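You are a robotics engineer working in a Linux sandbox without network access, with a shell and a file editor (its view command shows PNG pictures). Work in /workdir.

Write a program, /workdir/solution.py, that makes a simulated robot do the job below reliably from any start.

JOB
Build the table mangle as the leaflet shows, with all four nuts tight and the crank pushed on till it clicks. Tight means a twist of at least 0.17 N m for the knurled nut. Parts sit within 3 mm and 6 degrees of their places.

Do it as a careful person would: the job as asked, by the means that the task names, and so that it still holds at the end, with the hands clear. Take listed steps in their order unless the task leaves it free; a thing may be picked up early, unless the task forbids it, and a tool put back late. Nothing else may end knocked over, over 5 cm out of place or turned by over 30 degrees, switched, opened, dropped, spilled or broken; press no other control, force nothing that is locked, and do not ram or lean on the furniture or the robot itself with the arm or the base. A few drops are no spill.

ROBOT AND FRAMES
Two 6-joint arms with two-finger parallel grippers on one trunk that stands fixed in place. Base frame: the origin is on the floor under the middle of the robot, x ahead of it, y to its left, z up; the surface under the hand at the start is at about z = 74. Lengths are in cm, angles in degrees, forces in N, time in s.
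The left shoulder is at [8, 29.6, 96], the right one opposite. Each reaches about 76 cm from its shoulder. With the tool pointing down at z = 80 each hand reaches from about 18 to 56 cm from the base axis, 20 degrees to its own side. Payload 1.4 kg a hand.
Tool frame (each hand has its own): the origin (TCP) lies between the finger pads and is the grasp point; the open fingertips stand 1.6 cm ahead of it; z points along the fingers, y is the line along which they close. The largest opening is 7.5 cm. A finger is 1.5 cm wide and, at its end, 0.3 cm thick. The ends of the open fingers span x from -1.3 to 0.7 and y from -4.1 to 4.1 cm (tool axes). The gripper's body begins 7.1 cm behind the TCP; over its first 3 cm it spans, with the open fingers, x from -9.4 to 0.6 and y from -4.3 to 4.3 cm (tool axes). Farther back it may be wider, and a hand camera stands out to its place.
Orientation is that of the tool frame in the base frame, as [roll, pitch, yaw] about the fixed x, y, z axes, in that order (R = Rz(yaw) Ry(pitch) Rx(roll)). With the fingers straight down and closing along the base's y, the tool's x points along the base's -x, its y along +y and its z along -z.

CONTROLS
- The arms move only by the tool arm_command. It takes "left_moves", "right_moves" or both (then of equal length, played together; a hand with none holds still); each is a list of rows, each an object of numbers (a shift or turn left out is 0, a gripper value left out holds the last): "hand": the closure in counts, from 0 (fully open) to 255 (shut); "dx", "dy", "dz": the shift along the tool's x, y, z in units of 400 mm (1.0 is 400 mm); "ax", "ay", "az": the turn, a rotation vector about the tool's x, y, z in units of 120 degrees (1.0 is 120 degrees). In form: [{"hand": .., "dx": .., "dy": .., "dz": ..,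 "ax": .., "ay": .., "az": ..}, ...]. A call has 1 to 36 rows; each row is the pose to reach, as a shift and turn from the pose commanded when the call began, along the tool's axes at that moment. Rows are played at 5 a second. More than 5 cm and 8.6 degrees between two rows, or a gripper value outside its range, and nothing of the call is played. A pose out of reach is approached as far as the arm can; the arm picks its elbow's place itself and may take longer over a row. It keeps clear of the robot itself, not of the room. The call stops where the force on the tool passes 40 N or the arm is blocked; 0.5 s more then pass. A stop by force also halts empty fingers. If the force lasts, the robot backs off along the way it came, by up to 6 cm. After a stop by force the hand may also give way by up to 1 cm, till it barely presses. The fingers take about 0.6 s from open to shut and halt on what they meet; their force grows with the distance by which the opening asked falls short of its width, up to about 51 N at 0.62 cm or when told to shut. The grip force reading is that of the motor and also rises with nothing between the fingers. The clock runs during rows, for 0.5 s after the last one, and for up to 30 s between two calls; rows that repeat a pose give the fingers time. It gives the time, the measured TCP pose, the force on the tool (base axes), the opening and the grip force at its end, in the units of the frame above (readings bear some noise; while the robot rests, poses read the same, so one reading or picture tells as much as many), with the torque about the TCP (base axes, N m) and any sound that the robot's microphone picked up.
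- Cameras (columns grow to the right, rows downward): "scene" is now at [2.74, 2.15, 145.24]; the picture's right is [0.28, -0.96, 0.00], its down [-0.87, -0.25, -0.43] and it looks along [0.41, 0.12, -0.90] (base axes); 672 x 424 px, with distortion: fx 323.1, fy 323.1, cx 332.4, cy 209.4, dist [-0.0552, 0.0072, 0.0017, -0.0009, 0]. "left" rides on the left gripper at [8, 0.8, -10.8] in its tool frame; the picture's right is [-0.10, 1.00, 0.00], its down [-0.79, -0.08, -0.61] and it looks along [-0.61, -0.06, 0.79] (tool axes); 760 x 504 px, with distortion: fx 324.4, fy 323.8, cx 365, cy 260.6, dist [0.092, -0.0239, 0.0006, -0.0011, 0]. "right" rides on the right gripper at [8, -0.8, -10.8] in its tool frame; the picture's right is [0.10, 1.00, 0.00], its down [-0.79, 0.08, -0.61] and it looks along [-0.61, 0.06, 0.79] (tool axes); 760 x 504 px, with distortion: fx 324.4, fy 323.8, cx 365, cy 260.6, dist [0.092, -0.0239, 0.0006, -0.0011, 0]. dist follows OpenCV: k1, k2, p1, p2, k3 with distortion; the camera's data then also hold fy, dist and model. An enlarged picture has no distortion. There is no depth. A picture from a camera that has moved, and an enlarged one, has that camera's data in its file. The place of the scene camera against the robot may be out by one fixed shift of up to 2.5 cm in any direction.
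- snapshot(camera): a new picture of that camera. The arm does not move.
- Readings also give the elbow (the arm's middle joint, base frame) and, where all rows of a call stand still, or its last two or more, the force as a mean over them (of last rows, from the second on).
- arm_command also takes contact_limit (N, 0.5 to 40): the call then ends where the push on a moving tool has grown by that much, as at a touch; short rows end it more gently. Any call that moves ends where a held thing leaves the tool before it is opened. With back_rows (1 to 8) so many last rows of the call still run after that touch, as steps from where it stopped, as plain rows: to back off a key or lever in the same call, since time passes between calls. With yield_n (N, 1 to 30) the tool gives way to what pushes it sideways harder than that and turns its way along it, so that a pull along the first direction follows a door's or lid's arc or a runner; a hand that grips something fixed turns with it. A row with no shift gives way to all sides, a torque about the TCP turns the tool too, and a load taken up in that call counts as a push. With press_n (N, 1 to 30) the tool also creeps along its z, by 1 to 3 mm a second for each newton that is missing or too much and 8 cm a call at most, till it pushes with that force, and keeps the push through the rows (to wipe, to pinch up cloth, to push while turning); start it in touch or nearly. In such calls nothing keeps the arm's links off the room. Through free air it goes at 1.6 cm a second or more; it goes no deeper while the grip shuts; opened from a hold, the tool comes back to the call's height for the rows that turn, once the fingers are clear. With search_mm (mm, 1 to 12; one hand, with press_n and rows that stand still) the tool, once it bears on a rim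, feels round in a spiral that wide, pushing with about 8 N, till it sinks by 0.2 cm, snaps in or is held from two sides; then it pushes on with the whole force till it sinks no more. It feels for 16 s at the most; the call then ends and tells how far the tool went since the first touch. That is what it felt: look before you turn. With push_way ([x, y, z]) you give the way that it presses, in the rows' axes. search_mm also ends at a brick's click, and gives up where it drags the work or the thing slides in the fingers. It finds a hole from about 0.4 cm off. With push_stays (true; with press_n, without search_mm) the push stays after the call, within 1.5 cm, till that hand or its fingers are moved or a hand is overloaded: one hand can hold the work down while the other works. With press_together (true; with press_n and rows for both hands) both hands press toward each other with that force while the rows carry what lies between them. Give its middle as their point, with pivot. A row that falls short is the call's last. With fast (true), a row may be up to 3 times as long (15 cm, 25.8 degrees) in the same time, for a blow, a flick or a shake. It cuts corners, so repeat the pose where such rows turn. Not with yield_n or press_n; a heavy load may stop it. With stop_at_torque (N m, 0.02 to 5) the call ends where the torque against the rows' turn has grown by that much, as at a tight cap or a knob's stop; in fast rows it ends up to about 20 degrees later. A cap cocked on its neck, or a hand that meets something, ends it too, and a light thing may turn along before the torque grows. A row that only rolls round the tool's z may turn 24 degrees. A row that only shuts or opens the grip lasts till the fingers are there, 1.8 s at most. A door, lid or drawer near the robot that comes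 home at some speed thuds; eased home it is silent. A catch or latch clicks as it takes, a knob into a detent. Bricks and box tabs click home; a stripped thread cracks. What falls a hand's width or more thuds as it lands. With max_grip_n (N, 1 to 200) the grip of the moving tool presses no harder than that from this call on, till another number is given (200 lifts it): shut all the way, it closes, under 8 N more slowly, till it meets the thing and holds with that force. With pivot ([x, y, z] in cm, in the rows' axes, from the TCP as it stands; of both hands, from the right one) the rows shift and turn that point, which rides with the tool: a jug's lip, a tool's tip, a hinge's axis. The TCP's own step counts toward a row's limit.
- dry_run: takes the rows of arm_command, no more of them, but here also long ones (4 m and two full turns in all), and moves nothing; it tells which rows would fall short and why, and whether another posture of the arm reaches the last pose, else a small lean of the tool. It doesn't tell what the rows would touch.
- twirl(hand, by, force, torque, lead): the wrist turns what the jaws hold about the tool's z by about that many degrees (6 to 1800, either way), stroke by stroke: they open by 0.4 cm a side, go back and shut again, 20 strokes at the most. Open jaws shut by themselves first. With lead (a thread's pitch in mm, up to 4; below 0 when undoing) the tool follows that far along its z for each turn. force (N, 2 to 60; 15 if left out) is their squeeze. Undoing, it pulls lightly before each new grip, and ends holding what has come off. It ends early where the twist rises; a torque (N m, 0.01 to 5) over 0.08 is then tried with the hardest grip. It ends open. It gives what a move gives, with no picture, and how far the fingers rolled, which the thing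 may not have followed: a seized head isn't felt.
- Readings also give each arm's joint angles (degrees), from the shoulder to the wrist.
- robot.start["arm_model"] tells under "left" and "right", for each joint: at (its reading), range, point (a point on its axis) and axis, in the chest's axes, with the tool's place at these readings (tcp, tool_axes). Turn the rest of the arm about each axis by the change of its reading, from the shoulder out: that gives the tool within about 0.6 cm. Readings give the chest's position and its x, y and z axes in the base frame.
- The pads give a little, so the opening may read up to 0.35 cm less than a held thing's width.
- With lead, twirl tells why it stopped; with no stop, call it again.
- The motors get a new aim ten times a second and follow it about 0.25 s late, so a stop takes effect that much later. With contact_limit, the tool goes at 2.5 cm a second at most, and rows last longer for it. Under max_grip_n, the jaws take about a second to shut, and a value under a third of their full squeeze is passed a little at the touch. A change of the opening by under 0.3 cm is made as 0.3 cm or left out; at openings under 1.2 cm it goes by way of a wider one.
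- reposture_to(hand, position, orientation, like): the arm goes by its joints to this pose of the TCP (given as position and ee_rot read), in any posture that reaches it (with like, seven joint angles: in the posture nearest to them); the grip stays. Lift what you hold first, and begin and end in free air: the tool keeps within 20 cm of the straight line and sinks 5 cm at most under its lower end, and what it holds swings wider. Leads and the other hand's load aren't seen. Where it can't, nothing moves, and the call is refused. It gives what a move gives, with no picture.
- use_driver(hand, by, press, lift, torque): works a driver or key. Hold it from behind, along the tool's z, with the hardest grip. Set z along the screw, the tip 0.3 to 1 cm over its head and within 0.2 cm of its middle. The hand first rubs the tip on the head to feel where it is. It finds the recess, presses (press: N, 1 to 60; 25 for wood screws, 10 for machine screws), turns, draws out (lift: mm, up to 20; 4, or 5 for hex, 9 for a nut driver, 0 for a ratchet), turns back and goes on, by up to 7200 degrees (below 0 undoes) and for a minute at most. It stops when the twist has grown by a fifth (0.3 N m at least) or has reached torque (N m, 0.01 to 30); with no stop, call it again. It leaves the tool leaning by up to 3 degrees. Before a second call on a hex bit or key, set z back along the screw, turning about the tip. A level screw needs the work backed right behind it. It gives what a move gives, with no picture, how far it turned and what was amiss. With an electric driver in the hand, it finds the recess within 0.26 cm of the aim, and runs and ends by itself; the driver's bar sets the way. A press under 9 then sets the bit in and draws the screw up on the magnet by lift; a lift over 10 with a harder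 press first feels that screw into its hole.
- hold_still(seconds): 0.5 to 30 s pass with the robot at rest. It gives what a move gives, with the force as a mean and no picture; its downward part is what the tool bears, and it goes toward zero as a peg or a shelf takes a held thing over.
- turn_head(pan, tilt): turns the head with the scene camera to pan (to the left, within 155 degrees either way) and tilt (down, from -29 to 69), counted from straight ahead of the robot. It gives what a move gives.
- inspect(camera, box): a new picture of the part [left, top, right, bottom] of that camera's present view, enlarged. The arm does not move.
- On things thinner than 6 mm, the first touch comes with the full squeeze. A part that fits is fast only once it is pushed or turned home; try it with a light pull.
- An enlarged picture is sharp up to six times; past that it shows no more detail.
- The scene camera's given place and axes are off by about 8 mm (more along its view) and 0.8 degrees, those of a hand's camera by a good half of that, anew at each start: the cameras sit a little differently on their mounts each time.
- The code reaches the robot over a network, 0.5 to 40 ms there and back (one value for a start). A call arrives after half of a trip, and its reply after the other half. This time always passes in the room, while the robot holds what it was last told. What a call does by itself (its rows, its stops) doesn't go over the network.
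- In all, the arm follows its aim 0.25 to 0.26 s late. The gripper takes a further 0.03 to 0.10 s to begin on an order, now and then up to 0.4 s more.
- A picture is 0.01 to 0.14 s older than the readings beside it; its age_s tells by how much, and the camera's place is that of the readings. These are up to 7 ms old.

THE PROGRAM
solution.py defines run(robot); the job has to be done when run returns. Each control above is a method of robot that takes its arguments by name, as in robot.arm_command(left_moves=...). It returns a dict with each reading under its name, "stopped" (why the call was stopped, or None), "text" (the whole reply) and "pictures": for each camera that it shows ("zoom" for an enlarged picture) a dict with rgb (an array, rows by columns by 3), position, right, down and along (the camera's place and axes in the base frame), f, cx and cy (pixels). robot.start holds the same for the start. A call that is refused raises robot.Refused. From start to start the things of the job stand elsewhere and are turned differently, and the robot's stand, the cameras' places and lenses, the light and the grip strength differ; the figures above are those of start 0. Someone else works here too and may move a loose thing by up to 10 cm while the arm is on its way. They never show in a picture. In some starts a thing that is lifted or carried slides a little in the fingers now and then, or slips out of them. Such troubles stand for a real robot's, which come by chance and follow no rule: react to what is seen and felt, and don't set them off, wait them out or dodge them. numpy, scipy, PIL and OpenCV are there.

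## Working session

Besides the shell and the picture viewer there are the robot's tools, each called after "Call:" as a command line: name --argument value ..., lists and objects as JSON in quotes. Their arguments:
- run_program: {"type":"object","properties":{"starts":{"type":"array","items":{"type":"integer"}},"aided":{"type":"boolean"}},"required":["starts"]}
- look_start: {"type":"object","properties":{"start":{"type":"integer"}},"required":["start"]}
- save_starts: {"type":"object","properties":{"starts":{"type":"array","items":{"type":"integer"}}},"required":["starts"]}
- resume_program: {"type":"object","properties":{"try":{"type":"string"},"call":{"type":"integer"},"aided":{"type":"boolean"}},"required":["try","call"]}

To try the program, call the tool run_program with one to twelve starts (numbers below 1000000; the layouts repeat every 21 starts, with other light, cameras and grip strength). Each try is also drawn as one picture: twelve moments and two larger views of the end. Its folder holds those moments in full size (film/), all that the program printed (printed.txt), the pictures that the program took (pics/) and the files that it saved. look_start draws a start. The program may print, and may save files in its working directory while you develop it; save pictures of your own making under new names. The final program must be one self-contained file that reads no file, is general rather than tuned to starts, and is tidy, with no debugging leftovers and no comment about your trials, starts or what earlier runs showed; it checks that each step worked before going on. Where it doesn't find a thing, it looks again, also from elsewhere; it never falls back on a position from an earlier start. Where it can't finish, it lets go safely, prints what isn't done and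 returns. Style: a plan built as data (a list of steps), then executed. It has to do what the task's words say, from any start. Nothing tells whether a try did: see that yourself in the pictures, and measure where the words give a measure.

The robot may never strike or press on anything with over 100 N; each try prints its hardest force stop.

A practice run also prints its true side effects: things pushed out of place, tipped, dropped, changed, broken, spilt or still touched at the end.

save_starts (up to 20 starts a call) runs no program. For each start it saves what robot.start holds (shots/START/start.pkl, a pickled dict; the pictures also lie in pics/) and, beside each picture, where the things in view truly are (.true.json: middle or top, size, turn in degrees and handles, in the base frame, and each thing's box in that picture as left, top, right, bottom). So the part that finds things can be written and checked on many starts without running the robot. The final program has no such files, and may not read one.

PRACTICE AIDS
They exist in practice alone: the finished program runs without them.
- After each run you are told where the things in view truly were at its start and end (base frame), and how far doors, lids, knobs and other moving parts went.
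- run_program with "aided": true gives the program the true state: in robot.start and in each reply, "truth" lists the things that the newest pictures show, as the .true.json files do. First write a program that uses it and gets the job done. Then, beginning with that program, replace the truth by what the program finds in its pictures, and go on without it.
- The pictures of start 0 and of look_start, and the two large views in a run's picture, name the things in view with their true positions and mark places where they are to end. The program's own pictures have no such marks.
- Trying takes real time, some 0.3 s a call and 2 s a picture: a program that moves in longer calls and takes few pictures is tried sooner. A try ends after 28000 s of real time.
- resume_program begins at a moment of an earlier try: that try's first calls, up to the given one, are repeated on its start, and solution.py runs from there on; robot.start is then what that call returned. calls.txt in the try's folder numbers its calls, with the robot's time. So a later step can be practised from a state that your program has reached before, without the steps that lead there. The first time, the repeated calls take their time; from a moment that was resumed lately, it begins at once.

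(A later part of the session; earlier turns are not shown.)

```bash
cd /workdir/dev; cat geo.py
```

```text
import copy
import math
import cv2
import numpy as np
from scipy.spatial.transform import Rotation

# ---------------------------------------------------------------- poses

def unit(v):
    v = np.asarray(v, float)
    return v / np.maximum(np.linalg.norm(v, axis=-1, keepdims=True), 1e-12)


def rot(v):
    return cv2.Rodrigues(np.array(v, float))[0]


def rvec(R):
    return Rotation.from_matrix(R[..., :3, :3]).as_rotvec()


def pose(R=None, p=(0, 0, 0)):
    T = np.eye(4)
    if R is not None:
        T[:3, :3] = R[:3, :3]
    T[:3, 3] = p
    return T


def shift(x=0., y=0., z=0.):
    return pose(None, (x, y, z))


def turn_x(deg):
    return pose(rot([math.radians(deg), 0, 0]))


def turn_y(deg):
    return pose(rot([0, math.radians(deg), 0]))


def turn_z(deg):
    return pose(rot([0, 0, math.radians(deg)]))


def inv(T):
    out = np.array(T, float)
    out[..., :3, :3] = np.swapaxes(T[..., :3, :3], -1, -2)
    out[..., :3, 3:] = -out[..., :3, :3] @ T[..., :3, 3:]
    return out


def apply(T, X):
    """Points carried by a pose, or by each of a stack of poses."""
    X = np.asarray(X, float)
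    return X @ np.swapaxes(T[..., :3, :3], -1, -2) + (T[..., None, :3, 3] if X.ndim > 1 else T[..., :3, 3])


def twist(v):
    """Pose from a shift (cm) and a rotation vector (rad)."""
    return pose(rot(v[3:6]), v[:3])


def untwist(T):
    return np.concatenate([T[..., :3, 3], rvec(T)], -1)


def adjoint(T):
    """Carries a small twist from the frame T into the frame that T is given in."""
    R = T[:3, :3]
    return np.block([[R, np.cross(T[:3, 3], R.T).T], [np.zeros((3, 3)), R]])


def stiffness(shifts, turns, frame=None):
    """Information of a pose known to within these spreads (cm, degrees) along the axes of a frame set in it."""
    W = np.diag(np.r_[np.broadcast_to(shifts, 3), np.radians(np.broadcast_to(turns, 3))] ** -2.)
    A = np.eye(6) if frame is None else adjoint(inv(frame))
    return A.T @ W @ A


def between(A, B, step, degrees=360.):
    """Evenly spaced poses from A (left out) to B."""
    distance, angle = gap(A, B)
    n = max(1, math.ceil(max(distance / step, angle / degrees)))
    turn, way = rvec(inv(A) @ B), B[:3, 3] - A[:3, 3]
    return np.array([pose(A[:3, :3] @ rot(turn * k / n), A[:3, 3] + way * k / n) for k in range(1, n + 1)])


def gap(A, B):
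    """Distance (cm) and angle (degrees) between two poses."""
    cosine = (np.sum(A[:3, :3] * B[:3, :3]) - 1) / 2
    return float(np.linalg.norm(A[:3, 3] - B[:3, 3])), math.degrees(math.acos(min(1., max(-1., cosine))))


def heading(v):
    return math.degrees(math.atan2(v[1], v[0]))


def wrap(deg):
    return (deg + 180) % 360 - 180


# ---------------------------------------------------------------- shapes

class Solid:
    """Convex body spanned between two polygons with the same number of corners."""

    def __init__(self, a, b, tag='', drawn=True):
        a, b = np.asarray(a, float), np.asarray(b, float)
        n = len(a)
        self.tag, self.drawn, self.corners = tag, drawn, np.vstack([a, b])
        a1, b1 = np.roll(a, -1, 0), np.roll(b, -1, 0)
        normals = unit(np.vstack([np.cross(b1 - a, b - a1), np.cross(a, a1).sum(0), np.cross(b, b1).sum(0)]))
        points = np.vstack([(a + a1 + b + b1) / 4, a.mean(0), b.mean(0)])
        normals *= np.sign(((points - self.corners.mean(0)) * normals).sum(1))[:, None]
        self.planes = np.c_[normals, -(self.corners @ normals.T).max(0)]
        k = np.arange(n)
        self.edges = np.vstack([np.c_[k, (k + 1) % n, k, k * 0 + n],
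                                np.c_[k + n, (k + 1) % n + n, k, k * 0 + n + 1],
                                np.c_[k, k + n, k, (k - 1) % n]])

    def moved(self, T):
        a, b = np.split(apply(T, self.corners), 2)
        return Solid(a, b, self.tag, self.drawn)


def section(outline, axis, at):
    return np.insert(np.asarray(outline, float), axis, at, axis=1)


def prism(outline, axis, lo, hi, tag='', drawn=True):
    return Solid(section(outline, axis, lo), section(outline, axis, hi), tag, drawn)


def rectangle(u0, u1, v0, v1):
    return np.array([(u0, v0), (u1, v0), (u1, v1), (u0, v1)], float)


def box(x0, x1, y0, y1, z0, z1, tag='', drawn=True):
    return prism(rectangle(x0, x1, y0, y1), 2, z0, z1, tag, drawn)


def circle(r, centre=(0, 0), n=32):
    a = np.arange(n) * 2 * np.pi / n
    return np.c_[np.cos(a), np.sin(a)] * r + centre


def rounded(hu, hv, r):
    a = np.radians([q * 90 + k * 15 for q in range(4) for k in range(7)])
    signs = np.repeat([(1, 1), (-1, 1), (-1, -1), (1, -1)], 7, axis=0)
    return signs * (hu - r, hv - r) + np.c_[np.cos(a), np.sin(a)] * r


def cone(axis, centre, r0, r1, lo, hi, tag='', n=32):
    return Solid(section(circle(r0, centre, n), axis, lo), section(circle(r1, centre, n), axis, hi), tag)


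def tube(a, b, r):
    across = np.linalg.svd([b - a])[2][1:]
    return Solid(a + circle(r, n=8) @ across, b + circle(r, n=8) @ across, drawn=False)


def rod(axis, centre, r, lo, hi, tag='', bevel=(0, 0), n=32):
    """Cylinder along an axis as a list of solids, with chamfers at its ends."""
    s = np.sign(hi - lo)
    a, b = lo + s * bevel[0], hi - s * bevel[1]
    out = [cone(axis, centre, r, r, a, b, tag, n)]
    if bevel[0]:
        out.append(cone(axis, centre, r - bevel[0], r, lo, a, tag, n))
    if bevel[1]:
        out.append(cone(axis, centre, r, r - bevel[1], b, hi, tag, n))
    return out


def ring(outline, axis, at):
    points = section(outline, axis, at)
    return np.vstack([points, points[:1]])


class Shape:
    """Union of solids with sample points on its edges; wires are extra lines such as the rims of holes."""

    def __init__(self, solids, wires=(), spacing=0.25, layout=None):
        self.solids = solids
        self.planes = np.vstack([s.planes for s in solids])
        self.first = np.cumsum([0] + [len(s.planes) for s in solids[:-1]])
        self.corners = np.vstack([s.corners for s in solids])
        self.centres = np.array([s.corners.mean(0) for s in solids])
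        self.radii = np.array([np.linalg.norm(s.corners - c, axis=1).max() for s, c in zip(solids, self.centres)])
        self.lo, self.hi = self.corners.min(0), self.corners.max(0)
        self.centre = (self.lo + self.hi) / 2
        self.radius = np.linalg.norm(self.corners - self.centre, axis=1).max()
        segments = [np.hstack([s.corners[s.edges[:, 0]], s.corners[s.edges[:, 1]],
                               s.planes[s.edges[:, 2], :3], s.planes[s.edges[:, 3], :3]]) for s in solids if s.drawn]
        segments += [np.hstack([w[:-1], w[1:], np.zeros((len(w) - 1, 6))]) for w in wires]
        tags = [s.tag for s in solids if s.drawn] + ['wire'] * len(wires)
        tags = np.repeat(tags, [len(s) for s in segments])
        segments = np.vstack(segments) if segments else np.zeros((0, 12))
        a, b, n1, n2 = np.split(segments, 4, axis=1)
        if layout is None:
            length = np.linalg.norm(b - a, axis=1)
            marks = np.arange(spacing / 2, length.sum(), spacing)
            index = np.searchsorted(np.cumsum(length), marks)
            long = np.nonzero(length > 1.5 * spacing)[0]
            counts = np.round(length[long] / spacing).astype(int)
            short = length[index] <= 1.5 * spacing
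            along = np.r_[1 - (np.cumsum(length)[index] - marks)[short] / length[index[short]],
                          np.concatenate([(np.arange(c) + 0.5) / c for c in counts] + [[]])]
            index = np.r_[index[short], np.repeat(long, counts)]
            keep = self._exposed(a[index] + along[:, None] * (b - a)[index], unit(b - a)[index], n1[index], n2[index])
            layout = index[keep], along[keep]
        self.layout = index, along = layout
        self.points = a[index] + along[:, None] * (b - a)[index]
        self.tangents, self.n1, self.n2, self.tags = unit(b - a)[index], n1[index], n2[index], tags[index]
        self.wire = ~self.n1.any(1)
        self.smooth = (self.n1 * self.n2).sum(1) > 0.93

    def _exposed(self, points, tangents, n1, n2):
        """Edge samples that are neither buried nor on a flat seam between two solids."""
        keep = np.ones(len(points), bool)
        smooth = (n1 * n2).sum(1) > 0.93
        keep[smooth] = self.distance(points[smooth] + 0.004 * n1[smooth]) > 0
        sharp = np.nonzero(n1.any(1) & ~smooth)[0]
        u, v = n1[sharp], np.cross(tangents[sharp], n1[sharp])
        filled = sum(self.distance(points[sharp] + 0.02 * (math.cos(a) * u + math.sin(a) * v)) < 0
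                     for a in (np.arange(24) + 0.5) * np.pi / 12)
        keep[sharp] = (np.abs(filled - 12) > 1) & (filled < 23)
        return keep

    def distance(self, X):
        """Lower bound of the distance from points to the shape, negative inside."""
        if not len(X):
            return np.zeros(0)
        return np.maximum.reduceat(X @ self.planes[:, :3].T + self.planes[:, 3], self.first, axis=1).min(1)

    def blocks(self, X, eye, grow=-0.015):
        """Which of the points are hidden from the eye by this shape."""
        hidden = np.zeros(len(X), bool)
        ray = eye - X
        reach = (ray * ray).sum(1)
        for solid, centre, radius in zip(self.solids, self.centres, self.radii):
            t = np.clip(((centre - X) * ray).sum(1) / reach, 0, 1)
            near = np.nonzero((np.linalg.norm(X + t[:, None] * ray - centre, axis=1) < radius + abs(grow)) & ~hidden)[0]
            if len(near):
                d = X[near] @ solid.planes[:, :3].T + solid.planes[:, 3] - grow
                rate = ray[near] @ solid.planes[:, :3].T
                rate[rate == 0] = 1e-12
                t = -d / rate
                hidden[near] = np.where(rate < 0, t, 0).max(1).clip(0) < np.where(rate > 0, t, 1).min(1).clip(None, 1)
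        return hidden

    def outline(self, eye):
        """Indices of the edge samples in sight of the eye, and which of them lie on a silhouette."""
        view = eye - self.points
        f1, f2 = (view * self.n1).sum(1) > 0, (view * self.n2).sum(1) > 0
        index = np.nonzero(self.wire | (f1 != f2) | (f1 & f2 & ~self.smooth))[0]
        index = index[~self.blocks(self.points[index], eye)]
        return index, (f1 != f2)[index]


# ---------------------------------------------------------------- pictures

class View:
    """A picture without lens distortion and the pose of its camera."""

    def __init__(self, picture, T=None):
        self.rgb = np.ascontiguousarray(picture['rgb'])
        self.f, self.c = float(picture['f']), np.array([picture['cx'], picture['cy']], float)
        self.size = np.array(self.rgb.shape[1::-1])
        self.valid = np.ones(self.rgb.shape[:2], np.uint8)
        if picture.get('dist') is not None:
            K = np.array([[self.f, 0, self.c[0]], [0, picture.get('fy', self.f), self.c[1]], [0, 0, 1]])
            straight = np.array([[self.f, 0, self.c[0]], [0, self.f, self.c[1]], [0, 0, 1]])
            maps = cv2.initUndistortRectifyMap(K, np.array(picture['dist'], float), None, straight,
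                                               tuple(map(int, self.size)), cv2.CV_32FC1)
            self.rgb = cv2.remap(self.rgb, *maps, cv2.INTER_LINEAR, borderMode=cv2.BORDER_REPLICATE)
            self.valid = cv2.remap(self.valid, *maps, cv2.INTER_NEAREST)
        axes = np.array([picture['right'], picture['down'], picture['along']], float).T
        self.T = pose(Rotation.from_matrix(axes).as_matrix(), picture['position']) if T is None else T
        self.cover, self._smoothed, self.glare = [], {}, cv2.blur(self.rgb, (5, 5))[..., :2].min(2) > 248

    def shrunk(self, factor):
        """The same view with fewer pixels."""
        if factor > 0.9:
            return self
        size = tuple(int(n) for n in self.size * factor)
        ratio, out = np.array(size) / self.size, copy.copy(self)
        out.rgb, out.valid, glare = (cv2.resize(a, size, interpolation=cv2.INTER_AREA)
                                     for a in (self.rgb, self.valid, self.glare.astype(np.uint8)))
        out.f, out.c, out.size = self.f * ratio.mean(), (self.c + 0.5) * ratio - 0.5, np.array(size)
        out.glare, out._smoothed = glare > 0, {}
        return out

    def pixels(self, Y):
        """Pixels of points given in the camera's frame."""
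        return Y[..., :2] / np.maximum(Y[..., 2:], 0.3) * self.f + self.c

    def project(self, X):
        return self.pixels(apply(inv(self.T), X))

    def inside(self, uv, border=2):
        ok = ((uv >= border) & (uv < self.size - 1 - border)).all(-1)
        ij = np.clip(uv, 0, self.size - 1).astype(int)
        return ok & (self.valid[ij[..., 1], ij[..., 0]] > 0)

    def on_plane(self, uv, z):
        """Where the rays of pixels meet the level plane at height z."""
        uv = np.asarray(uv, float)
        ray = np.concatenate([(uv - self.c) / self.f, np.ones(uv.shape[:-1] + (1,))], -1) @ self.T[:3, :3].T
        return self.T[:3, 3] + ray * ((z - self.T[2, 3]) / np.minimum(ray[..., 2:], -1e-3))

    def tones(self, blur):
        """Log brightness and two log colour ratios, smoothed."""
        if blur not in self._smoothed:
            log = np.log(cv2.GaussianBlur(self.rgb.astype(np.float32), (0, 0), blur) + 14)
            mix = np.array([[0.35, 0.45, 0.2], [1.1, -1.1, 0], [0.45, 0.45, -0.9]], np.float32)
            self._smoothed[blur] = log @ mix.T
        return self._smoothed[blur]

    def mask(self, shape, T):
        """Silhouette of a shape at the pose T."""
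        out = np.zeros(self.rgb.shape[:2], np.uint8)
        M = inv(self.T) @ T
        for solid in shape.solids:
            Y = apply(M, solid.corners)
            if Y[:, 2].max() > 0.5:
                cv2.fillConvexPoly(out, cv2.convexHull(np.round(self.pixels(Y) * 8).astype(np.int32)), 1, shift=3)
        return out


def sample(image, uv):
    uv = uv.astype(np.float32)
    return cv2.remap(image, uv[..., 0], uv[..., 1], cv2.INTER_LINEAR, borderMode=cv2.BORDER_REPLICATE)


class Trace:
    """The edges of a shape in one view, each with the image edges found across it."""

    def __init__(self, view, shape, T, reach, cover=(), most=500):
        M = inv(view.T) @ T
        index, contour = shape.outline(inv(M)[:3, 3])
        Y = apply(M, shape.points[index])
        uv = view.pixels(Y)
        step = view.pixels(Y + 0.05 * shape.tangents[index] @ M[:3, :3].T) - uv
        ok = (Y[:, 2] > 2) & view.inside(uv) & (np.linalg.norm(step, axis=1) * Y[:, 2] > 0.01 * view.f)
        for other, U, grow in list(cover) + view.cover:
            k = np.nonzero(ok)[0]
            ok[k] = ~other.blocks(apply(inv(U) @ T, shape.points[index[k]]), apply(inv(U), view.T[:3, 3]), grow)
        k = np.nonzero(ok)[0]
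        if len(k) > most:
            k = k[np.linspace(0, len(k) - 1, most).astype(int)]
        self.view, self.index, self.contour, self.uv = view, index[k], contour[k], uv[k]
        self.points, self.n = shape.points[self.index], len(k)
        if not self.n:
            return
        along = unit(step[k])
        self.normal = along[:, ::-1] * (1, -1)
        self.scale = view.f / np.median(Y[k, 2])
        pitch = max(1., reach * self.scale / 24)
        half = max(3, int(reach * self.scale / pitch) + 2)
        offsets = np.arange(-half, half + 1) * pitch
        grid = self.uv[:, None] + offsets[None, :, None] * self.normal[:, None]
        image = view.tones(0.9 if pitch < 1.6 else 1.8 if pitch < 3.2 else 3.5)
        profile = sum(sample(image, grid + s * 2.2 * pitch * along[:, None]) for s in (-1, 0, 1)) / 3
        slope = np.linalg.norm(profile[:, 2:] - profile[:, :-2], axis=2)
        a, b, c = slope[:, :-2], slope[:, 1:-1], slope[:, 2:]
        peak = np.where((b > a) & (b >= c), b, 0)
        best = np.argsort(-peak, axis=1)[:, :5]
        fraction = 0.5 * (a - c) / np.minimum(a - 2 * b + c, -1e-6)
        self.found = offsets[2:-2][best] + pitch * np.take_along_axis(fraction, best, 1).clip(-0.5, 0.5)
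        strength = np.take_along_axis(peak, best, 1)
        self.strength = strength ** 2 / (strength ** 2 + 0.12 ** 2)

    def offsets(self, M, points=None):
        """How far each sample lies across its edge when the shape is at M in the camera's frame."""
        Y = apply(M, self.points if points is None else points)
        return ((self.view.pixels(Y) - self.uv) * self.normal).sum(1), Y

    def match(self, offsets, sigma):
        """Soft assignment: residual (pixels) and weight of each sample."""
        residual = self.found - offsets[:, None]
        w = self.strength * np.exp(-0.5 * (residual / sigma) ** 2)
        total = w.sum(1)
        return (w * residual).sum(1) / (total + 1e-9), total / (total + 0.12)

    def jacobian(self, M, Y):
        """Change of the offsets with a small motion of the shape in its own frame."""
        g = np.c_[self.normal, -(self.normal * Y[:, :2]).sum(1) / Y[:, 2]] * (self.view.f / Y[:, 2:]) @ M[:3, :3]
        return np.c_[g, np.cross(self.points, g)]

    def equations(self, M, sigma, weights=1.):
        """Normal equations for a small motion of the shape in its own frame."""
        offsets, Y = self.offsets(M)
        residual, weight = self.match(offsets, sigma)
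        weight, J = weight * weights / sigma ** 2, self.jacobian(M, Y)
        return J.T @ (J * weight[:, None]), J.T @ (weight * residual)

    def support(self, M, sigma):
        """For each sample, how well an image edge bears it out (0 to 1)."""
        residual = self.found - self.offsets(M)[0][:, None]
        return (self.strength * np.exp(-0.5 * (residual / sigma) ** 2)).max(1)


def fit_pose(views, shape, T, reaches, prior=None, cover=(), most=500):
    """Slides the shape's edges onto the image edges. prior is (pose, 6x6 information in the shape's frame)."""
    anchor, hold = prior if prior else (T, stiffness(3, 20))
    information = hold
    for reach in reaches:
        traces = [t for t in (Trace(v, shape, T, reach, cover, most) for v in views) if t.n > 5]
        for width in (0.6, 0.45, 0.35, 0.25, 0.2):
            information, pull = hold.copy(), hold @ untwist(inv(T) @ anchor)
            for t in traces:
                H, g = t.equations(inv(t.view.T) @ T, max(1., width * reach * t.scale), min(1., 40 / t.n))
                information, pull = information + H, pull + g
            T = T @ twist(np.linalg.solve(information, pull))
    return T, information


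def edge_score(views, shape, T, tolerance, cover=(), most=500):
    """Mean support of the shape's visible edges, silhouettes counting double, and their number."""
    total = count = 0.
    for view in views:
        t = Trace(view, shape, T, 2.5 * tolerance, cover, most)
        if t.n:
            w = 0.5 + 0.5 * t.contour
            total += w @ t.support(inv(view.T) @ T, max(1., tolerance * t.scale))
            count += w.sum()
    return total / max(count, 1e-9), count
```

```bash
cd /workdir/dev; cat kin.py parts.py
```

```text
from geo import *

# ---------------------------------------------------------------- the arms

SIDES = {'left': 1, 'right': -1}
RANGES = np.array([[-148, 173], [-88, 118], [2, 175], [-88, 88], [2, 178], [-118, 118]], float)
UPPER_ARM, FOREARM, WRIST = 26.4, math.hypot(24.5, 6), 7.4
TOOL_DOWN = pose(np.diag([-1., 1, -1]))
FULL_OPENING, TIP = 7.5, 1.55
# Cross sections of a finger: z, back edge x, inner and outer y counted from the pad.
FINGER = [(1.47, -0.1, 0, 0.2), (1.45, -0.39, 0, 0.25), (0.6, -1.19, 0, 0.39), (-0.4, -2.04, 0, 0.58),
          (-1.4, -2.87, 0, 0.81), (-2.2, -3.66, 0.1, 1.12), (-3.1, -4.5, 0.15, 1.52), (-4.2, -5.91, 0.25, 1.98),
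          (-5.1, -8.2, 0.29, 2.34)]
FINGER_FRONT = 0.64


def foot(side):
    """Where the arm's first axis stands, at the shoulder's height."""
    return np.array([6., 30 * SIDES[side], 96])


def tool(yaw=0., lean=0., roll=0., at=(0, 0, 0)):
    """Tool pose: fingers down, leaned forward about the closing line, rolled sideways, then yawed."""
    return shift(*at) @ turn_z(yaw) @ turn_y(-lean) @ turn_x(roll) @ TOOL_DOWN


def spin(axis, angle):
    R = np.zeros(np.shape(angle) + (3, 3))
    i, j = (axis + 1) % 3, (axis + 2) % 3
    R[..., axis, axis] = 1
    R[..., i, i] = R[..., j, j] = np.cos(angle)
    R[..., j, i] = np.sin(angle)
    R[..., i, j] = -R[..., j, i]
    return R


def chain(side, q):
    """Tool poses for joint angles in degrees (any leading shape), and centres of balls that wrap the arm."""
    s, a = SIDES[side], np.radians(q)
    base = spin(2, -s * a[..., 0])
    upper = base @ spin(1, a[..., 1])
    fore = upper @ spin(1, a[..., 2])
    wrist = fore @ spin(1, a[..., 3])
    R = wrist @ spin(0, -s * a[..., 4]) @ spin(1, a[..., 5]) @ np.array([[1., 0, 0], [0, 0, -s], [0, s, 0]])
    elbow = foot(side) + 2 * base[..., 0] + UPPER_ARM * upper[..., 2]
    fourth = elbow + fore @ np.array([-6, 0, 24.5])
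    fifth = fourth + WRIST * wrist[..., 2]
    T = np.zeros(R.shape[:-2] + (4, 4))
    T[..., :3, :3], T[..., :3, 3], T[..., 3, 3] = R, fifth + R @ np.array([4.4, 0, 16.63]), 1
    balls = [elbow, fourth, fifth, fifth - 3.5 * wrist[..., 0], fifth - 7 * wrist[..., 0], fifth + 4.5 * R[..., 2]]
    balls += [elbow + fore @ np.array([-6, 0, k]) for k in (6., 12., 18.)] + [elbow - 9 * upper[..., 2]]
    return T, np.stack(balls, -2)


def solve_joints(side, T):
    """Joint angles for tool poses (any leading shape), and the room left to the nearest limit in degrees."""
    s = SIDES[side]
    x, z = T[..., :3, 0], T[..., :3, 2]
    wrist = T[..., :3, 3] - 16.63 * z - 4.4 * x - foot(side)
    azimuth = np.arctan2(wrist[..., 1], wrist[..., 0])
    out = np.stack([np.cos(azimuth), np.sin(azimuth), 0 * azimuth], -1)
    across = np.stack([-np.sin(azimuth), np.cos(azimuth), 0 * azimuth], -1)
    pitch = np.arctan2((z * out).sum(-1), z[..., 2])
    r = np.hypot(wrist[..., 0], wrist[..., 1]) - 2 - WRIST * np.sin(pitch)
    h = wrist[..., 2] - WRIST * np.cos(pitch)
    span = np.hypot(r, h)
    bend = np.arccos(np.clip((span ** 2 - UPPER_ARM ** 2 - FOREARM ** 2) / (2 * UPPER_ARM * FOREARM), -1, 1))
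    q2 = np.arctan2(r, h) - np.arctan2(FOREARM * np.sin(bend), UPPER_ARM + FOREARM * np.cos(bend))
    q3 = bend + math.atan2(6, 24.5)
    x0 = out * np.cos(pitch)[..., None] - np.sin(pitch)[..., None] * (0, 0, 1)
    q6 = -s * np.arctan2((np.cross(x0, x) * z).sum(-1), (x0 * x).sum(-1))
    q5 = np.arccos(np.clip(-s * (z * across).sum(-1), -1, 1))
    q = wrap(np.degrees(np.stack([-s * azimuth, q2, q3, pitch - q2 - q3, q5, q6], -1)))
    room = np.minimum(q - RANGES[:, 0], RANGES[:, 1] - q).min(-1)
    return q, np.minimum(room, 8 * (UPPER_ARM + FOREARM - span))


def fingers(opening):
    solids = []
    for s in (1, -1):
        cuts = [section(rectangle(back, FINGER_FRONT, s * (opening / 2 + inner), s * (opening / 2 + outer)), 2, z)
                for z, back, inner, outer in FINGER]
        solids += [Solid(a, b, 'finger') for a, b in zip(cuts, cuts[1:])]
        solids.append(box(-9.4, 0.64, s * (opening / 2 + 0.3), s * (opening / 2 + 2.5), -6.6, -5.1, drawn=False))
    solids.append(box(-9.4, 0.64, -4.3, 4.3, -8.6, -5.9, drawn=False))
    return solids


def skin(solids, spacing):
    """Points that cover the surfaces of some solids."""
    points = []
    for solid in solids:
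        a, b = np.split(solid.corners, 2)
        size = [np.linalg.norm(d, axis=-1).max() for d in (b - a, np.roll(solid.corners, 1, 0)[1:len(a)] - a[1:],
                                                           np.diff(b, axis=0))]
        for t in np.linspace(0, 1, math.ceil(size[0] / spacing) + 1):
            rim = a + t * (b - a)
            inward = np.linalg.norm(rim - rim.mean(0), axis=1).max()
            for k in np.linspace(1, 0, math.ceil(inward / spacing) + 1) if t in (0, 1) else [1]:
                loop = rim.mean(0) + k * (rim - rim.mean(0))
                u = np.linspace(0, 1, math.ceil(2 * k * max(size[1:]) / spacing) + 1)[:, None, None]
                points.append((loop + u * (np.roll(loop, 1, 0) - loop)).reshape(-1, 3))
    points = np.vstack(points)
    cells = np.round(points / spacing).astype(int)
    outermost = np.argsort(-np.linalg.norm(points - points.mean(0), axis=1))
    return points[outermost[np.unique(cells[outermost], axis=0, return_index=True)[1]]]
from kin import *

# ---------------------------------------------------------------- the parts

TABLE = 74.
CHEEK, STUD, BOARD_PEG = 12.6, 2.92, 7.04
POST_TOP, SPACER_TOP, STUD_TOP, BRACKET_TOP = 15.9, 19., 21.4, 8.
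HALF_TURN = [np.eye(4), turn_z(180)]


def frame_shape():
    solids = [prism(rounded(15, 7.42, 1.95), 2, 0, 0.98, 'base')]
    for sx in (1, -1):
        x = sx * CHEEK
        solids.append(prism([(-6.2, 0.98), (6.2, 0.98), (3.98, 5.25), (-3.98, 5.25)], 0, x - 0.97, x + 0.97, 'foot'))
        solids.append(box(sx * 10.22, sx * 10.52, -2.91, 2.91, 0.98, 1.38, 'guide'))
        for sy in (1, -1):
            post = [(0.87, 5.25), (3.98, 5.25), (3.98, 15.47), (3.68, POST_TOP), (1.1, POST_TOP), (0.87, 15.4)]
            bracket = [(3.98, 3.2), (9.4, 7.27), (9.4, BRACKET_TOP), (3.98, BRACKET_TOP)]
            solids.append(prism(np.array(post) * (sy, 1), 0, x - 0.97, x + 0.97, 'post'))
            solids.append(prism(np.array(bracket) * (sy, 1), 0, x - 0.77, x + 0.77, 'bracket'))
            solids.append(box(sx * 7.1, sx * 10.52, sy * 2.91, sy * 3.21, 0.98, 1.38, 'guide'))
            solids += rod(2, (x, sy * STUD), 0.64, POST_TOP, SPACER_TOP, 'spacer')
            solids += rod(2, (x, sy * STUD), 0.28, SPACER_TOP, STUD_TOP, 'stud', (0, 0.1))
            solids += rod(2, (x, sy * BOARD_PEG), 0.36, BRACKET_TOP, 9.55, 'peg', (0, 0.14))
    return Shape(solids, spacing=0.2)


def bearing_solids(back, face):
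    """Block with two flanges and a round seat in one face."""
    r, depth = 0.83, 0.37
    ys = np.linspace(-1, 1, 7) * math.sqrt(r * r - (r - depth) ** 2)
    zs = np.r_[face, face - np.sign(face - back) * (np.sqrt(r * r - ys ** 2) - r + depth), face]
    solids = []
    for x0, x1, half in ((-1.1, 1.1, 0.82), (1.1, 1.5, 1.4), (-1.5, -1.1, 1.4)):
        y = np.r_[-half, ys, half]
        solids += [prism([(y[i], back), (y[i + 1], back), (y[i + 1], zs[i + 1]), (y[i], zs[i])], 0, x0, x1)
                   for i in range(8)]
    return solids


def roller_shape(long_end):
    solids = rod(0, (0, 0), 2.5, -10.8, 10.8, 'body', (0.2, 0.2)) + rod(0, (0, 0), 0.8, -10.8, -14.4, 'shaft', (0, 0.12))
    if long_end:
        solids += rod(0, (0, 0), 0.8, 10.8, 15.1, 'shaft') + rod(0, (0, 0), 0.6, 15.1, 17.2, 'shaft', (0, 0.12))
    else:
        solids += rod(0, (0, 0), 0.8, 10.8, 14.4, 'shaft', (0, 0.12))
    return Shape(solids, [ring(circle(1.7), 0, s * 10.8) for s in (1, -1)], spacing=0.2)


def rail_shape():
    x = np.linspace(-11.4, 11.4, 17)
    arch = np.r_[np.c_[x, 3.8 - 2.93 * (x / 11.4) ** 2], [(11.4, 0), (-11.4, 0)]]
    solids = [box(s * 11.4, s * 13.8, -4.1, 4.1, 0, 0.72, 'plate') for s in (1, -1)] + [prism(arch, 1, -0.72, 0.72)]
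    holes = [ring(circle(0.36, (a * CHEEK, b * STUD)), 2, 0.72) for a in (1, -1) for b in (1, -1)]
    return Shape(solids, holes, spacing=0.15)


def pan_shape():
    wall = Solid(section(rounded(9.8, 2.55, 0.75), 2, 0), section(rounded(10, 2.75, 0.75), 2, 2))
    return Shape([wall], [ring(rounded(9.8, 2.55, 0.55), 2, 2)], spacing=0.15)


def nut_shape():
    solids = rod(2, (0, 0), 0.71, 0, 0.55) + rod(2, (0, 0), 1.17, 0.55, 1.6, bevel=(0.05, 0.1))
    return Shape(solids, [ring(circle(0.33), 2, z) for z in (0, 1.6)], spacing=0.06)


def board_shape():
    holes = [ring(circle(0.44, (s * CHEEK, 0)), 2, 1.2) for s in (1, -1)]
    return Shape([box(-13.8, 13.8, -2.4, 2.4, 0, 1.2)], holes, spacing=0.15)


def crank_shape():
    arm = [(0.79, -1), (0.79, -6.08), (0, -6.63), (-0.79, -6.08), (-0.79, -1)]
    handle = [(2.9, 0.75), (3.4, 1.12), (5., 1.05), (7.7, 1.27), (8.85, 1.27), (9.45, 0.75)]
    solids = rod(0, (0, 0), 1.28, 0, 2.92, bevel=(0.06, 0.06)) + [prism(arm, 0, 2.25, 2.89)]
    solids += [cone(0, (0, -5.7), r0, r1, x0, x1, 'handle') for (x0, r0), (x1, r1) in zip(handle, handle[1:])]
    return Shape(solids, [ring(circle(0.74), 0, 0), ring(circle(1.28), 0, 2.12)], spacing=0.1)


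def pinches(centres, closing, width, leans, depths=(0.65,), cost=0.):
    """Grips as (tool pose in the part's frame, width, cost). closing turns the tool about the centre."""
    return [(shift(*centre) @ closing @ tool(0, lean) @ shift(0.05, 0, -depth), width, cost + 0.3 * i + 0.4 * j)
            for i, centre in enumerate(centres) for lean in leans for j, depth in enumerate(depths)]


class Kind:
    """A sort of thing: its shape and paint, the turns that leave it unchanged, its grips and how it can lie."""

    def __init__(self, name, count, shape, paint, turns, grips=(), ups=((0, 0, 1),), spare=1.6, force=200):
        self.name, self.count, self.shape, self.paint, self.turns = name, count, shape, paint, np.array(turns)
        self.grips, self.widths, self.costs = (np.array([g[k] for g in grips]) for k in range(3))
        self.spare, self.force, self.small = spare, force, shape.radius < 4
        self.skin = skin(shape.solids, 0.9)
        self.rests = []
        for up in unit(ups):
            T = pose(Rotation.align_vectors([(0, 0, 1)], [up])[0].as_matrix())
            centre = apply(T, shape.centre)
            self.rests.append(shift(-centre[0], -centre[1], -apply(T, shape.corners)[:, 2].min()) @ T)

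    def yaws(self, rest, step):
        """Headings that all give a different look in one way of lying."""
        same = sum(abs((rest @ T @ inv(rest))[2, 2] - 1) < 1e-6 for T in self.turns)
        return np.linspace(0, 360 / same, math.ceil(360 / same / step), endpoint=False) if same < 8 else [0.]


ANY_LEAN, SOME_LEAN = range(-170, 181, 10), range(-30, 46, 5)
ABOUT_X, ABOUT_Z = [turn_x(a) for a in range(0, 360, 15)], [turn_z(a) for a in range(0, 360, 15)]
ALONG = [(x, 0) for x in (0, 2, -2, 4, -4)]
STRAIGHT, ACROSS = np.eye(4), turn_z(90)
BLOCK_UPS = [(0, 0, 1), (0, 1, 0), (1, 0, 0), (0, 0, -1)]

FRAME = Kind('frame', 1, frame_shape(), 'red', HALF_TURN,
             [g for s in (1, -1) for g in
              pinches([(CHEEK, s * 2.4, z) for z in (9, 12, 14.5)], ACROSS, 2., range(-80, 81, 10), (0.,)) +
              pinches([(CHEEK, s * 7, 6.8)], ACROSS, 1.6, range(-80, 81, 10), (0.3,)) +
              pinches([(CHEEK, s * 2.43, z) for z in (9, 12, 14.5)], STRAIGHT, 3.1, range(-80, 81, 10), (0.2,), 0.5)],
             spare=1.2)
PAN = Kind('drip pan', 1, pan_shape(), 'white', HALF_TURN,
           pinches([(x, y, 1.2) for x, y in ALONG], STRAIGHT, 5.4, SOME_LEAN), spare=1.8, force=20)
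WOOD = Kind('wooden bearing', 2, Shape(bearing_solids(0, 2.2), spacing=0.07), 'brown', HALF_TURN,
            pinches([(0, 0, 1.3), (0, 0, 0.9)], ACROSS, 3., ANY_LEAN, (0.65, 1.)) +
            pinches([(1.1, 0, 1.1)], STRAIGHT, 2.8, ANY_LEAN, (0.65, 1.), 1.), BLOCK_UPS)
BRASS = Kind('brass bearing', 2, Shape(bearing_solids(3, 0) + rod(2, (0, 0), 0.49, 3, 4.2, bevel=(0, 0.12)), spacing=0.07),
             'brass', HALF_TURN, pinches([(0, 0, 2.), (0, 0, 1.5)], ACROSS, 3., ANY_LEAN, (0.65, 1.)) +
             pinches([(1.1, 0, 1.6)], STRAIGHT, 2.8, ANY_LEAN, (0.65, 1.), 1.), BLOCK_UPS[:3])
DRIVE_ROLLER = Kind('drive roller', 1, roller_shape(True), 'black', ABOUT_X,
                    pinches([(x, 0, 0) for x in (0.3, 1.8, -1.2)], STRAIGHT, 5., SOME_LEAN, (0.,)))
TOP_ROLLER = Kind('top roller', 1, roller_shape(False), 'cream', ABOUT_X + [turn_z(180) @ T for T in ABOUT_X],
                  pinches([(x, 0, 0) for x in (0, 1.5, -1.5)], STRAIGHT, 5., SOME_LEAN, (0.,)))
SPRING = Kind('spring', 2, Shape(rod(2, (0, 0), 0.88, 0, 2.6), [ring(circle(0.65), 2, z) for z in (0, 2.6)], spacing=0.06),
              'steel', ABOUT_Z + [shift(z=2.6) @ turn_x(180) @ T for T in ABOUT_Z],
              pinches([(0, 0, 1.7), (0, 0, 1.3)], STRAIGHT, 1.8, range(-90, 91, 10), (0.5, 0.9)), [(0, 0, 1), (1, 0, 0)])
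RAIL = Kind('top rail', 1, rail_shape(), 'red', HALF_TURN,
            pinches([(x, y, 2.7) for x, y in ALONG], STRAIGHT, 1.45, SOME_LEAN))
NUT = Kind('knurled nut', 4, nut_shape(), 'brass', ABOUT_Z, pinches([(0, 0, 1.1)], STRAIGHT, 2.35, ANY_LEAN, (0.65, 1.)),
           [(0, 0, 1), (0.47, 0, 0.88), (1, 0, 0), (0, 0, -1)])
BOARD = Kind('feed board', 2, board_shape(), 'pine', HALF_TURN,
             pinches([(x, y, 0.75) for x, y in ALONG], STRAIGHT, 4.8, SOME_LEAN, (0.95, 1.25)))
CRANK = Kind('crank', 1, crank_shape(), 'black', [np.eye(4)],
             [g for a in (90, -90) for flip in HALF_TURN
              for g in pinches([(0.9, 0, 0)], turn_x(a) @ flip, 2.6, SOME_LEAN, (0.6,))], [(0, 1, 0), (0, -1, 0)])
PARTS = [FRAME, RAIL, DRIVE_ROLLER, TOP_ROLLER, BOARD, PAN, CRANK, BRASS, NUT, WOOD, SPRING]

PEG_BOARD = Kind('peg board', 1, Shape([box(-13, 13, -4.9, 4.9, 0, 0.9)]), 'oak', HALF_TURN)
CRADLE = Kind('cradle', 1, Shape([box(-6.4, 6.4, -7.7, 7.7, 0, 0.9), box(-5.8, 5.8, -7, 7, 0.9, 1.2, drawn=False)]),
              'brown', HALF_TURN)
LEAFLET = Kind('leaflet', 1, Shape([prism([(0, 0), (15, 26.1), (15.1, 26.1), (20, 0)], 1, -21, 21)], spacing=0.5),
               'cream', [np.eye(4)])
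FIXTURES = [LEAFLET, PEG_BOARD, CRADLE]


class Thing:
    """A thing in the room. A fitted part has a place in the frame's coordinates and moves with it."""

    def __init__(self, kind, T, score=0.):
        self.kind, self.shape, self.T, self.score, self.place = kind, kind.shape, T, score, None

    @property
    def centre(self):
        return apply(self.T, self.shape.centre)
```

```bash
cd /workdir/dev; cat space.py arm.py
```

```text
from parts import *

# ---------------------------------------------------------------- free space

CELL, CORNER, CELLS = 0.2, np.array([-40., -90.]), (720, 1040)
ROBOT_BODY = Shape([box(-4, 16, -42, 42, 79, 85), cone(2, (0, 0), 5, 5, 85, 152)] +
                   [cone(2, foot(side)[:2], 4.5, 4.5, 85, 99) for side in SIDES])


def cell_of(X):
    ij = np.round((X[..., :2] - CORNER) / CELL).astype(int)
    return np.clip(ij[..., 0], 0, CELLS[0] - 1), np.clip(ij[..., 1], 0, CELLS[1] - 1)


def stamp(heights, shape, T):
    """Raises a height map to the top of a shape."""
    for solid in shape.solids:
        corners = apply(T, solid.corners)
        (i0, i1), (j0, j1) = cell_of(np.array([corners.min(0) - CELL, corners.max(0) + CELL]))
        x, y = np.ogrid[i0:i1 + 1, j0:j1 + 1]
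        top, bottom = np.inf, -np.inf
        for a, b, c, d in solid.planes @ inv(T):
            z = (CELL / 2 * math.hypot(a, b) - d - a * (x * CELL + CORNER[0]) - b * (y * CELL + CORNER[1]))
            if c >= 0:
                top = np.minimum(top, z / max(c, 1e-6))
            else:
                bottom = np.maximum(bottom, z / min(c, -1e-6))
        top = np.where(top >= bottom, np.minimum(top, corners[:, 2].max()), 0)
        heights[i0:i1 + 1, j0:j1 + 1] = np.maximum(heights[i0:i1 + 1, j0:j1 + 1], top)


def disc(radius):
    n = int(radius + 0.5)
    return (np.hypot(*np.ogrid[-n:n + 1, -n:n + 1]) <= radius + 0.3).astype(np.uint8)


class Relief:
    """Height map of the table and of some shapes on it."""

    def __init__(self, items):
        self.heights = np.full(CELLS, TABLE, np.float32)
        for shape, T in items:
            stamp(self.heights, shape, T)
        self._swollen = {}

    def under(self, X, radius):
        """The greatest height within a radius of each point."""
        pool = 1 if radius < 1.5 else 4
        if radius not in self._swollen:
            heights = self.heights.reshape(CELLS[0] // pool, pool, -1, pool).max((1, 3))
            self._swollen[radius] = cv2.dilate(heights, disc(radius / CELL / pool))
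        i, j = cell_of(X)
        return self._swollen[radius][i // pool, j // pool]

    def clear(self, X, radius, above=None):
        """Whether balls about the points (last but one axis) all stay above the relief."""
        return (X[..., 2] - (radius if above is None else above) > self.under(X, radius)).all(-1)


def line_of(a, b, pace):
    """Steps from a to b, both included, none longer than pace in any coordinate."""
    return np.linspace(a, b, max(1, math.ceil(np.max(np.abs(b - a) / pace))) + 1)


def find_route(a, b, free, pace, spread, rng, tries=500):
    """Corners of a short route from a to b along which free holds, or None."""
    def open_between(p, q):
        steps = line_of(p, q, pace)[1:-1]
        return not len(steps) or (free(steps[::3]).all() and free(steps).all())

    def length(route):
        return np.linalg.norm(np.diff(route, axis=0) / pace, axis=1).sum()

    if open_between(a, b):
        return [a, b]
    trees = [([a], [0]), ([b], [0])]
    for n in range(tries):
        centres = a + rng.uniform(-0.1, 1.1, (24, 1)) * (b - a)
        samples = centres + rng.normal(size=centres.shape) * spread * (0.3 + min(1.5, n / 60))
        samples = samples[free(samples)]
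        if not len(samples):
            continue
        joined = []
        for nodes, parents in trees:
            nearest = np.argsort(np.linalg.norm((np.array(nodes) - samples[0]) / pace, axis=1))[:2]
            parent = next((k for k in nearest if open_between(nodes[k], samples[0])), None)
            if parent is not None:
                nodes.append(samples[0])
                parents.append(parent)
                branch, k = [samples[0]], parent
                while k:
                    branch, k = branch + [nodes[k]], parents[k]
                joined.append(branch + [nodes[0]])
        if len(joined) == 2:
            route = joined[0][::-1] + joined[1][1:]
            break
    else:
        return None
    for _ in range(40):
        if len(route) == 2:
            break
        k = rng.integers(1, len(route) - 1)
        middle = route[k] + rng.uniform(0.1, 0.6) * (route[k - 1] + rng.uniform() * (route[k + 1] - route[k - 1]) - route[k])
        for shorter in (route[:k] + route[k + 1:], route[:k] + [middle] + route[k + 1:]):
            changed = shorter[k - 1:k + 1 + len(shorter) - len(route) + 1]
            if length(shorter) < length(route) and all(map(open_between, changed, changed[1:])):
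                route = shorter
                break
    return route
from space import *
from functools import lru_cache
from scipy.optimize import least_squares

# ---------------------------------------------------------------- driving an arm

JOINT_PACE = np.array([1.5, 1.5, 1.5, 2.5, 3., 5.])
JOINT_SPREAD = np.array([12., 18, 20, 25, 20, 30])
# Spreads of the arm's errors: joint offsets, sag of four joints, shift and turn of the tool, shift of the base.
ERROR_MEAN = np.r_[[0.] * 6, 0.3, 0.8, 0.5, 0, 0.1, 0, -0.3, 0, -0.3, 0, 0, 0, 0]
ERROR_SPREAD = np.r_[[0.7] * 3, [2.] * 3, [0.5] * 4, [0.15] * 3, 0.25, 0.25, 0.7, [0.35] * 3]


class Trouble(Exception):
    """Something did not work out; the step may be tried again."""


def reading_pose(reply, side):
    R = Rotation.from_euler('xyz', reply[side + '_ee_rot'], degrees=True).as_matrix()
    return pose(R, reply[side + '_position'])


@lru_cache(None)
def _hand(tenths):
    solids = fingers(tenths / 10)
    whole = Shape(solids, spacing=0.12)
    sharp = (whole.points[:, 2] > -5) & (whole.points[:, [0, 2]].max(1) > -3)
    rest = [s for s in solids if s.tag != 'finger'] + [box(-10, -7.3, -1.5, 1.5, -11.5, -8.6),
                                                       box(-2, 7, -0.9, 0.9, -12.6, -11.2),
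                                                       box(6.8, 9.2, -1.8, 1.8, -12, -9.6)]
    return (Shape(solids, layout=tuple(a[sharp] for a in whole.layout)),
            skin([s for s in solids if s.tag == 'finger'], 0.6), skin(rest, 1.4))


def hand(opening):
    """The hand's shape, and points on its fingers and on the rest of it."""
    return _hand(int(round(opening * 10)))


class Arm:
    """One arm with its camera. Poses are true ones: the readings corrected by the arm's fitted errors."""

    def __init__(self, robot, side):
        self.robot, self.side, self.reply = robot, side, robot.start
        self.commanded = self.measured
        self.camera = robot.start['pictures'][side]
        self.given_mount = self.mount = inv(self.measured) @ View(self.camera).T
        self.errors = ERROR_MEAN
        self.held = self.in_hand = self.other = self.tint = None
        self.rng = np.random.default_rng(0)

    def __getitem__(self, name):
        return self.reply[f'{self.side}_{name}']

    @property
    def measured(self):
        return reading_pose(self.reply, self.side)

    @property
    def q(self):
        return solve_joints(self.side, self.measured)[0]

    @property
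    def T(self):
        return self.pose(self.q)

    @property
    def aim(self):
        """Where the tool has been told to be."""
        return self.pose(solve_joints(self.side, self.commanded)[0])

    @property
    def opening(self):
        return min(FULL_OPENING, max(0., self['width']))

    def slack(self, q, errors):
        """How far the joints truly stand from their readings."""
        fore, wrist = np.radians(q[..., 1] + q[..., 2]), np.radians(q[..., 1:4].sum(-1))
        hand_out, swing = np.sin(wrist) * np.sin(np.radians(q[..., 4])), np.cos(wrist) * np.cos(np.radians(q[..., 4]))
        none = 0 * fore
        loads = np.stack([none, np.sin(np.radians(q[..., 1])), np.sin(fore), hand_out, swing, none], -1)
        return errors[:6] + loads * np.r_[0, errors[6:10], 0]

    def pose(self, q, errors=None):
        e = self.errors if errors is None else errors
        return shift(*e[16:]) @ chain(self.side, q + self.slack(q, e))[0] @ twist(np.r_[e[10:13], np.radians(e[13:16])])

    def joints(self, T):
        """The readings that put the tool at these poses, and the room left to the limits."""
        e = self.errors
        true, room = solve_joints(self.side, shift(*-e[16:]) @ T @ inv(twist(np.r_[e[10:13], np.radians(e[13:16])])))
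        q = true - self.slack(true - self.slack(true, e), e)
        bend = np.radians(q[..., 2]) - math.atan2(6, 24.5)
        stretch = np.where(true[..., 2] > 13.8, np.degrees(bend) / 2.5, room)
        return q, np.minimum(np.minimum(q - RANGES[:, 0], RANGES[:, 1] - q).min(-1), stretch)

    def free(self, q, relief, opening, margin=0., load=None, shy=True):
        """Whether the arm, with a load given by points in the tool's frame, is clear at these joint angles."""
        T, balls = self.pose(q), chain(self.side, q)[1]
        _, finger_points, body_points = hand(opening)
        ok = (relief.clear(apply(T, finger_points), 0.1 + margin) & relief.clear(balls, 4.5 + min(margin, 1.)) &
              relief.clear(apply(T, body_points), 0.8 + margin, 0.3 + margin) &
              (np.minimum(q - RANGES[:, 0], RANGES[:, 1] - q).min(-1) > 1.5))
        if load is not None:
            ok &= relief.clear(apply(T, load), max(0.2, margin), margin)
        if shy:
            mine = np.concatenate([balls, apply(T, HAND_BALLS)], -2)
            ok &= np.linalg.norm(mine[..., None, :] - self.other.balls(), axis=-1).min((-1, -2)) > 11
        return ok

    def balls(self):
        T, balls = chain(self.side, self.q)
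        return np.vstack([balls, apply(T, HAND_BALLS)])

    def bulk(self):
        """The arm and its hand as things that may be in a camera's way."""
        T, balls = chain(self.side, self.q)
        joints = [foot(self.side), balls[0], balls[1], balls[2], apply(T, (-4.4, 0, -7))]
        links = [tube(a - 4 * unit(b - a), b + 4 * unit(b - a) * (r > 4.5), r)
                 for a, b, r in zip(joints, joints[1:], (5.5, 7, 4.5, 4.5))]
        return [(Shape(links), np.eye(4), 0.), (hand(self.opening)[0], self.T, 0.3)]

    def take_reply(self, reply):
        self.reply = self.other.reply = reply
        return reply

    def play(self, commands, closure=None, **options):
        """Plays commanded poses as rows. Returns why the arm stopped, or None."""
        while len(commands):
            steps = untwist(inv(self.commanded) @ commands[:36])
            steps = np.c_[steps[:, :3] / 40, np.degrees(steps[:, 3:]) / 120]
            n = int(np.argmax(np.r_[np.maximum(np.abs(steps[:, :3]).max(1), np.linalg.norm(steps[:, 3:], axis=1)), 2] > 1))
            rows = [dict(zip(('dx', 'dy', 'dz', 'ax', 'ay', 'az'), map(float, step))) for step in steps[:n]]
            if closure is not None:
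                rows[0]['hand'] = closure
            stopped = self.take_reply(self.robot.arm_command(**{self.side + '_moves': rows}, **options))['stopped']
            self.commanded, commands = (self.measured, []) if stopped else (commands[n - 1], commands[n:])
            if stopped:
                return stopped
        return None

    def settle(self):
        """After a move through free air, a command that the arm did not follow has been cut short by the robot."""
        distance, angle = gap(self.commanded, self.measured)
        if distance > 0.5 or angle > 2:
            self.commanded = self.measured

    def glide(self, goals, step=1.5, **options):
        """Straight lines through some poses. Returns why the arm stopped, or None."""
        stops = [self.aim] + list(np.reshape(goals, (-1, 4, 4)))
        q, room = self.joints(np.concatenate([between(a, b, step, 3 * step if step < 2 else 6) for a, b in zip(stops, stops[1:])]))
        if room.min() < 0:
            raise Trouble('a straight move leaves the reach of the arm')
        return self.play(chain(self.side, q)[0], **options)

    def move(self, goals, step=1.5, **options):
        stopped = self.glide(goals, step, **options)
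        if stopped:
            raise Trouble(f'the {self.side} arm was stopped: {stopped}')

    def travel(self, T, relief, opening=None):
        """Goes to a pose round everything on the table."""
        goal, room = self.joints(T)
        start = solve_joints(self.side, self.commanded)[0]
        load = None if self.held is None else apply(self.in_hand, self.held.kind.skin)
        width = self.opening if opening is None else max(opening, self.opening)
        ends = np.array([start, goal])
        for margin in (2., 1.2, 0.6, 0.3, 0.):
            if room > 0 and self.free(ends, relief, width, margin, load)[int(not margin):].all():
                route = find_route(start, goal, lambda q: self.free(q, relief, width, margin, load),
                                   JOINT_PACE, JOINT_SPREAD, self.rng, 150)
                if route:
                    break
        else:
            raise Trouble(f'no free way for the {self.side} arm')
        step, commands = 3.5 if self.held is None else 2.2, []
        for a, b in zip(route, route[1:]):
            fine = chain(self.side, line_of(a, b, 1.))[0]
            steps = np.array([gap(p, q) for p, q in zip(fine, fine[1:])]) / (step, 7.)
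            n = max(1, math.ceil(steps.max() * len(steps)))
            commands += list(chain(self.side, np.linspace(a, b, n + 1)[list(range(1, n + 1)) + [n]])[0])
        stopped = self.play(np.array(commands), None if opening is None else closure_for(opening))
        if stopped:
            raise Trouble(f'the {self.side} arm was stopped: {stopped}')
        self.settle()

    def open(self, opening):
        self.play(np.array([self.commanded] * 2), closure_for(opening))

    def close(self, force):
        self.play(np.array([self.commanded] * 4), 255, max_grip_n=force)

    def look(self, points=None, spare=1., area=None):
        """An enlarged picture that shows some points, or an area of the camera's picture."""
        if area is None:
            area = picture_box(self.camera, apply(inv(self.T @ self.mount), points), spare)
        picture = self.robot.inspect(camera=self.side, box=area)['pictures']['zoom']
        view = View(picture)
        view.q = solve_joints(self.side, view.T @ inv(self.given_mount))[0]
        view.tool = self.pose(view.q)
        view.T, view.cover = view.tool @ self.mount, [(hand(self.opening)[0], view.tool, 0.12), (ROBOT_BODY, np.eye(4), 0.2)]
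        return view

    def find_mount(self):
        """Fits the camera's place on the hand to the outlines of the fingers."""
        sights = []
        for opening in (2.5, FULL_OPENING):
            self.open(opening)
            view = self.look(area=[130, 150, 600, 462])
            view.T = self.given_mount
            sights.append((view, hand(self.opening)[0]))
        hold = stiffness((0.25, 0.25, 0.5), 0.3, self.given_mount)
        view, shape = sights[-1]
        starts = [shift(*self.given_mount[:3, :3] @ (a, b, 0)) for a in (-0.4, 0, 0.4) for b in (-0.4, 0, 0.4)]
        fits = [fit_pose([view], shape, T, (0.6, 0.4, 0.2), (np.eye(4), hold))[0] for T in starts]
        T = max(fits, key=lambda T: edge_score([view], shape, T, 0.04)[0])
        for reach in (0.2, 0.1, 0.06):
            traces = [Trace(view, shape, T, reach, most=900) for view, shape in sights]
            for _ in range(4):
                information, pull = hold.copy(), hold @ untwist(inv(T))
                for t in traces:
                    H, g = t.equations(inv(t.view.T) @ T, max(1., 0.3 * reach * t.scale), t.contour)
                    information, pull = information + H, pull + g
                T = T @ twist(np.linalg.solve(information, pull))
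        self.mount = inv(T) @ self.given_mount


HAND_BALLS = np.array([[0., 0, -1], [-6, 0, -6], [-1, 0, -6], [6.5, 0, -11]])


def closure_for(opening):
    return int(round(255 * (1 - min(opening, FULL_OPENING) / FULL_OPENING)))


def picture_box(camera, Y, spare):
    """The part of a camera's picture that shows points given in its frame, with some centimetres to spare."""
    Y = Y[Y[:, 2] > 1] if (Y[:, 2] > 1).any() else np.array([[0., 0, 1]])
    size = np.array(camera['rgb'].shape[1::-1], float)
    xy = (Y[:, :2] / Y[:, 2:]).clip(-1.3, 1.3)
    r2 = (xy ** 2).sum(1, keepdims=True)
    uv = xy * (1 + r2 * (camera['dist'][0] + r2 * camera['dist'][1])) * camera['f'] + (camera['cx'], camera['cy'])
    border = spare * camera['f'] / Y[:, 2:]
    lo, hi = (uv - border).min(0).clip(0, size), (uv + border).max(0).clip(0, size)
    half = size / 2 * np.clip(((hi - lo) / size).max(), 1 / 6, 1)
    middle = ((lo + hi) / 2).clip(half, size - half)
    return [int(v) for v in np.round(np.r_[middle - half, middle + half])]


def fit_errors(arms, sightings):
    """Fits the arms' errors to sightings, and returns the shift and turn of the map that goes with them.

    A sighting is (arm, joint angles, pose of the tool on the map, root of its information)."""
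    n = len(ERROR_SPREAD)
    groups = [(k, arm, *map(np.array, list(zip(*own))[1:]))
              for k, arm in enumerate(arms) for own in [[s for s in sightings if s[0] is arm]] if own]

    def correction(x):
        return shift(40 + x[-3], x[-2]) @ turn_z(x[-1]) @ shift(-40)

    def misfits(x):
        out = [(x[:2 * n] - np.tile(ERROR_MEAN, 2)) / np.tile(ERROR_SPREAD, 2), x[2 * n:] / (3, 3, 1)]
        for k, arm, q, seen, roots in groups:
            e = (roots @ untwist(inv(correction(x) @ seen) @ arm.pose(q, x[k * n:k * n + n]))[..., None])[..., 0]
            out.append((e / (1 + (e ** 2).mean(1, keepdims=True) / 4) ** 0.35).ravel())
        return np.concatenate(out)

    x = least_squares(misfits, np.r_[arms[0].errors, arms[1].errors, 0, 0, 0], x_scale='jac', max_nfev=40).x
    arms[0].errors, arms[1].errors = x[:n], x[n:2 * n]
    return correction(x)
```

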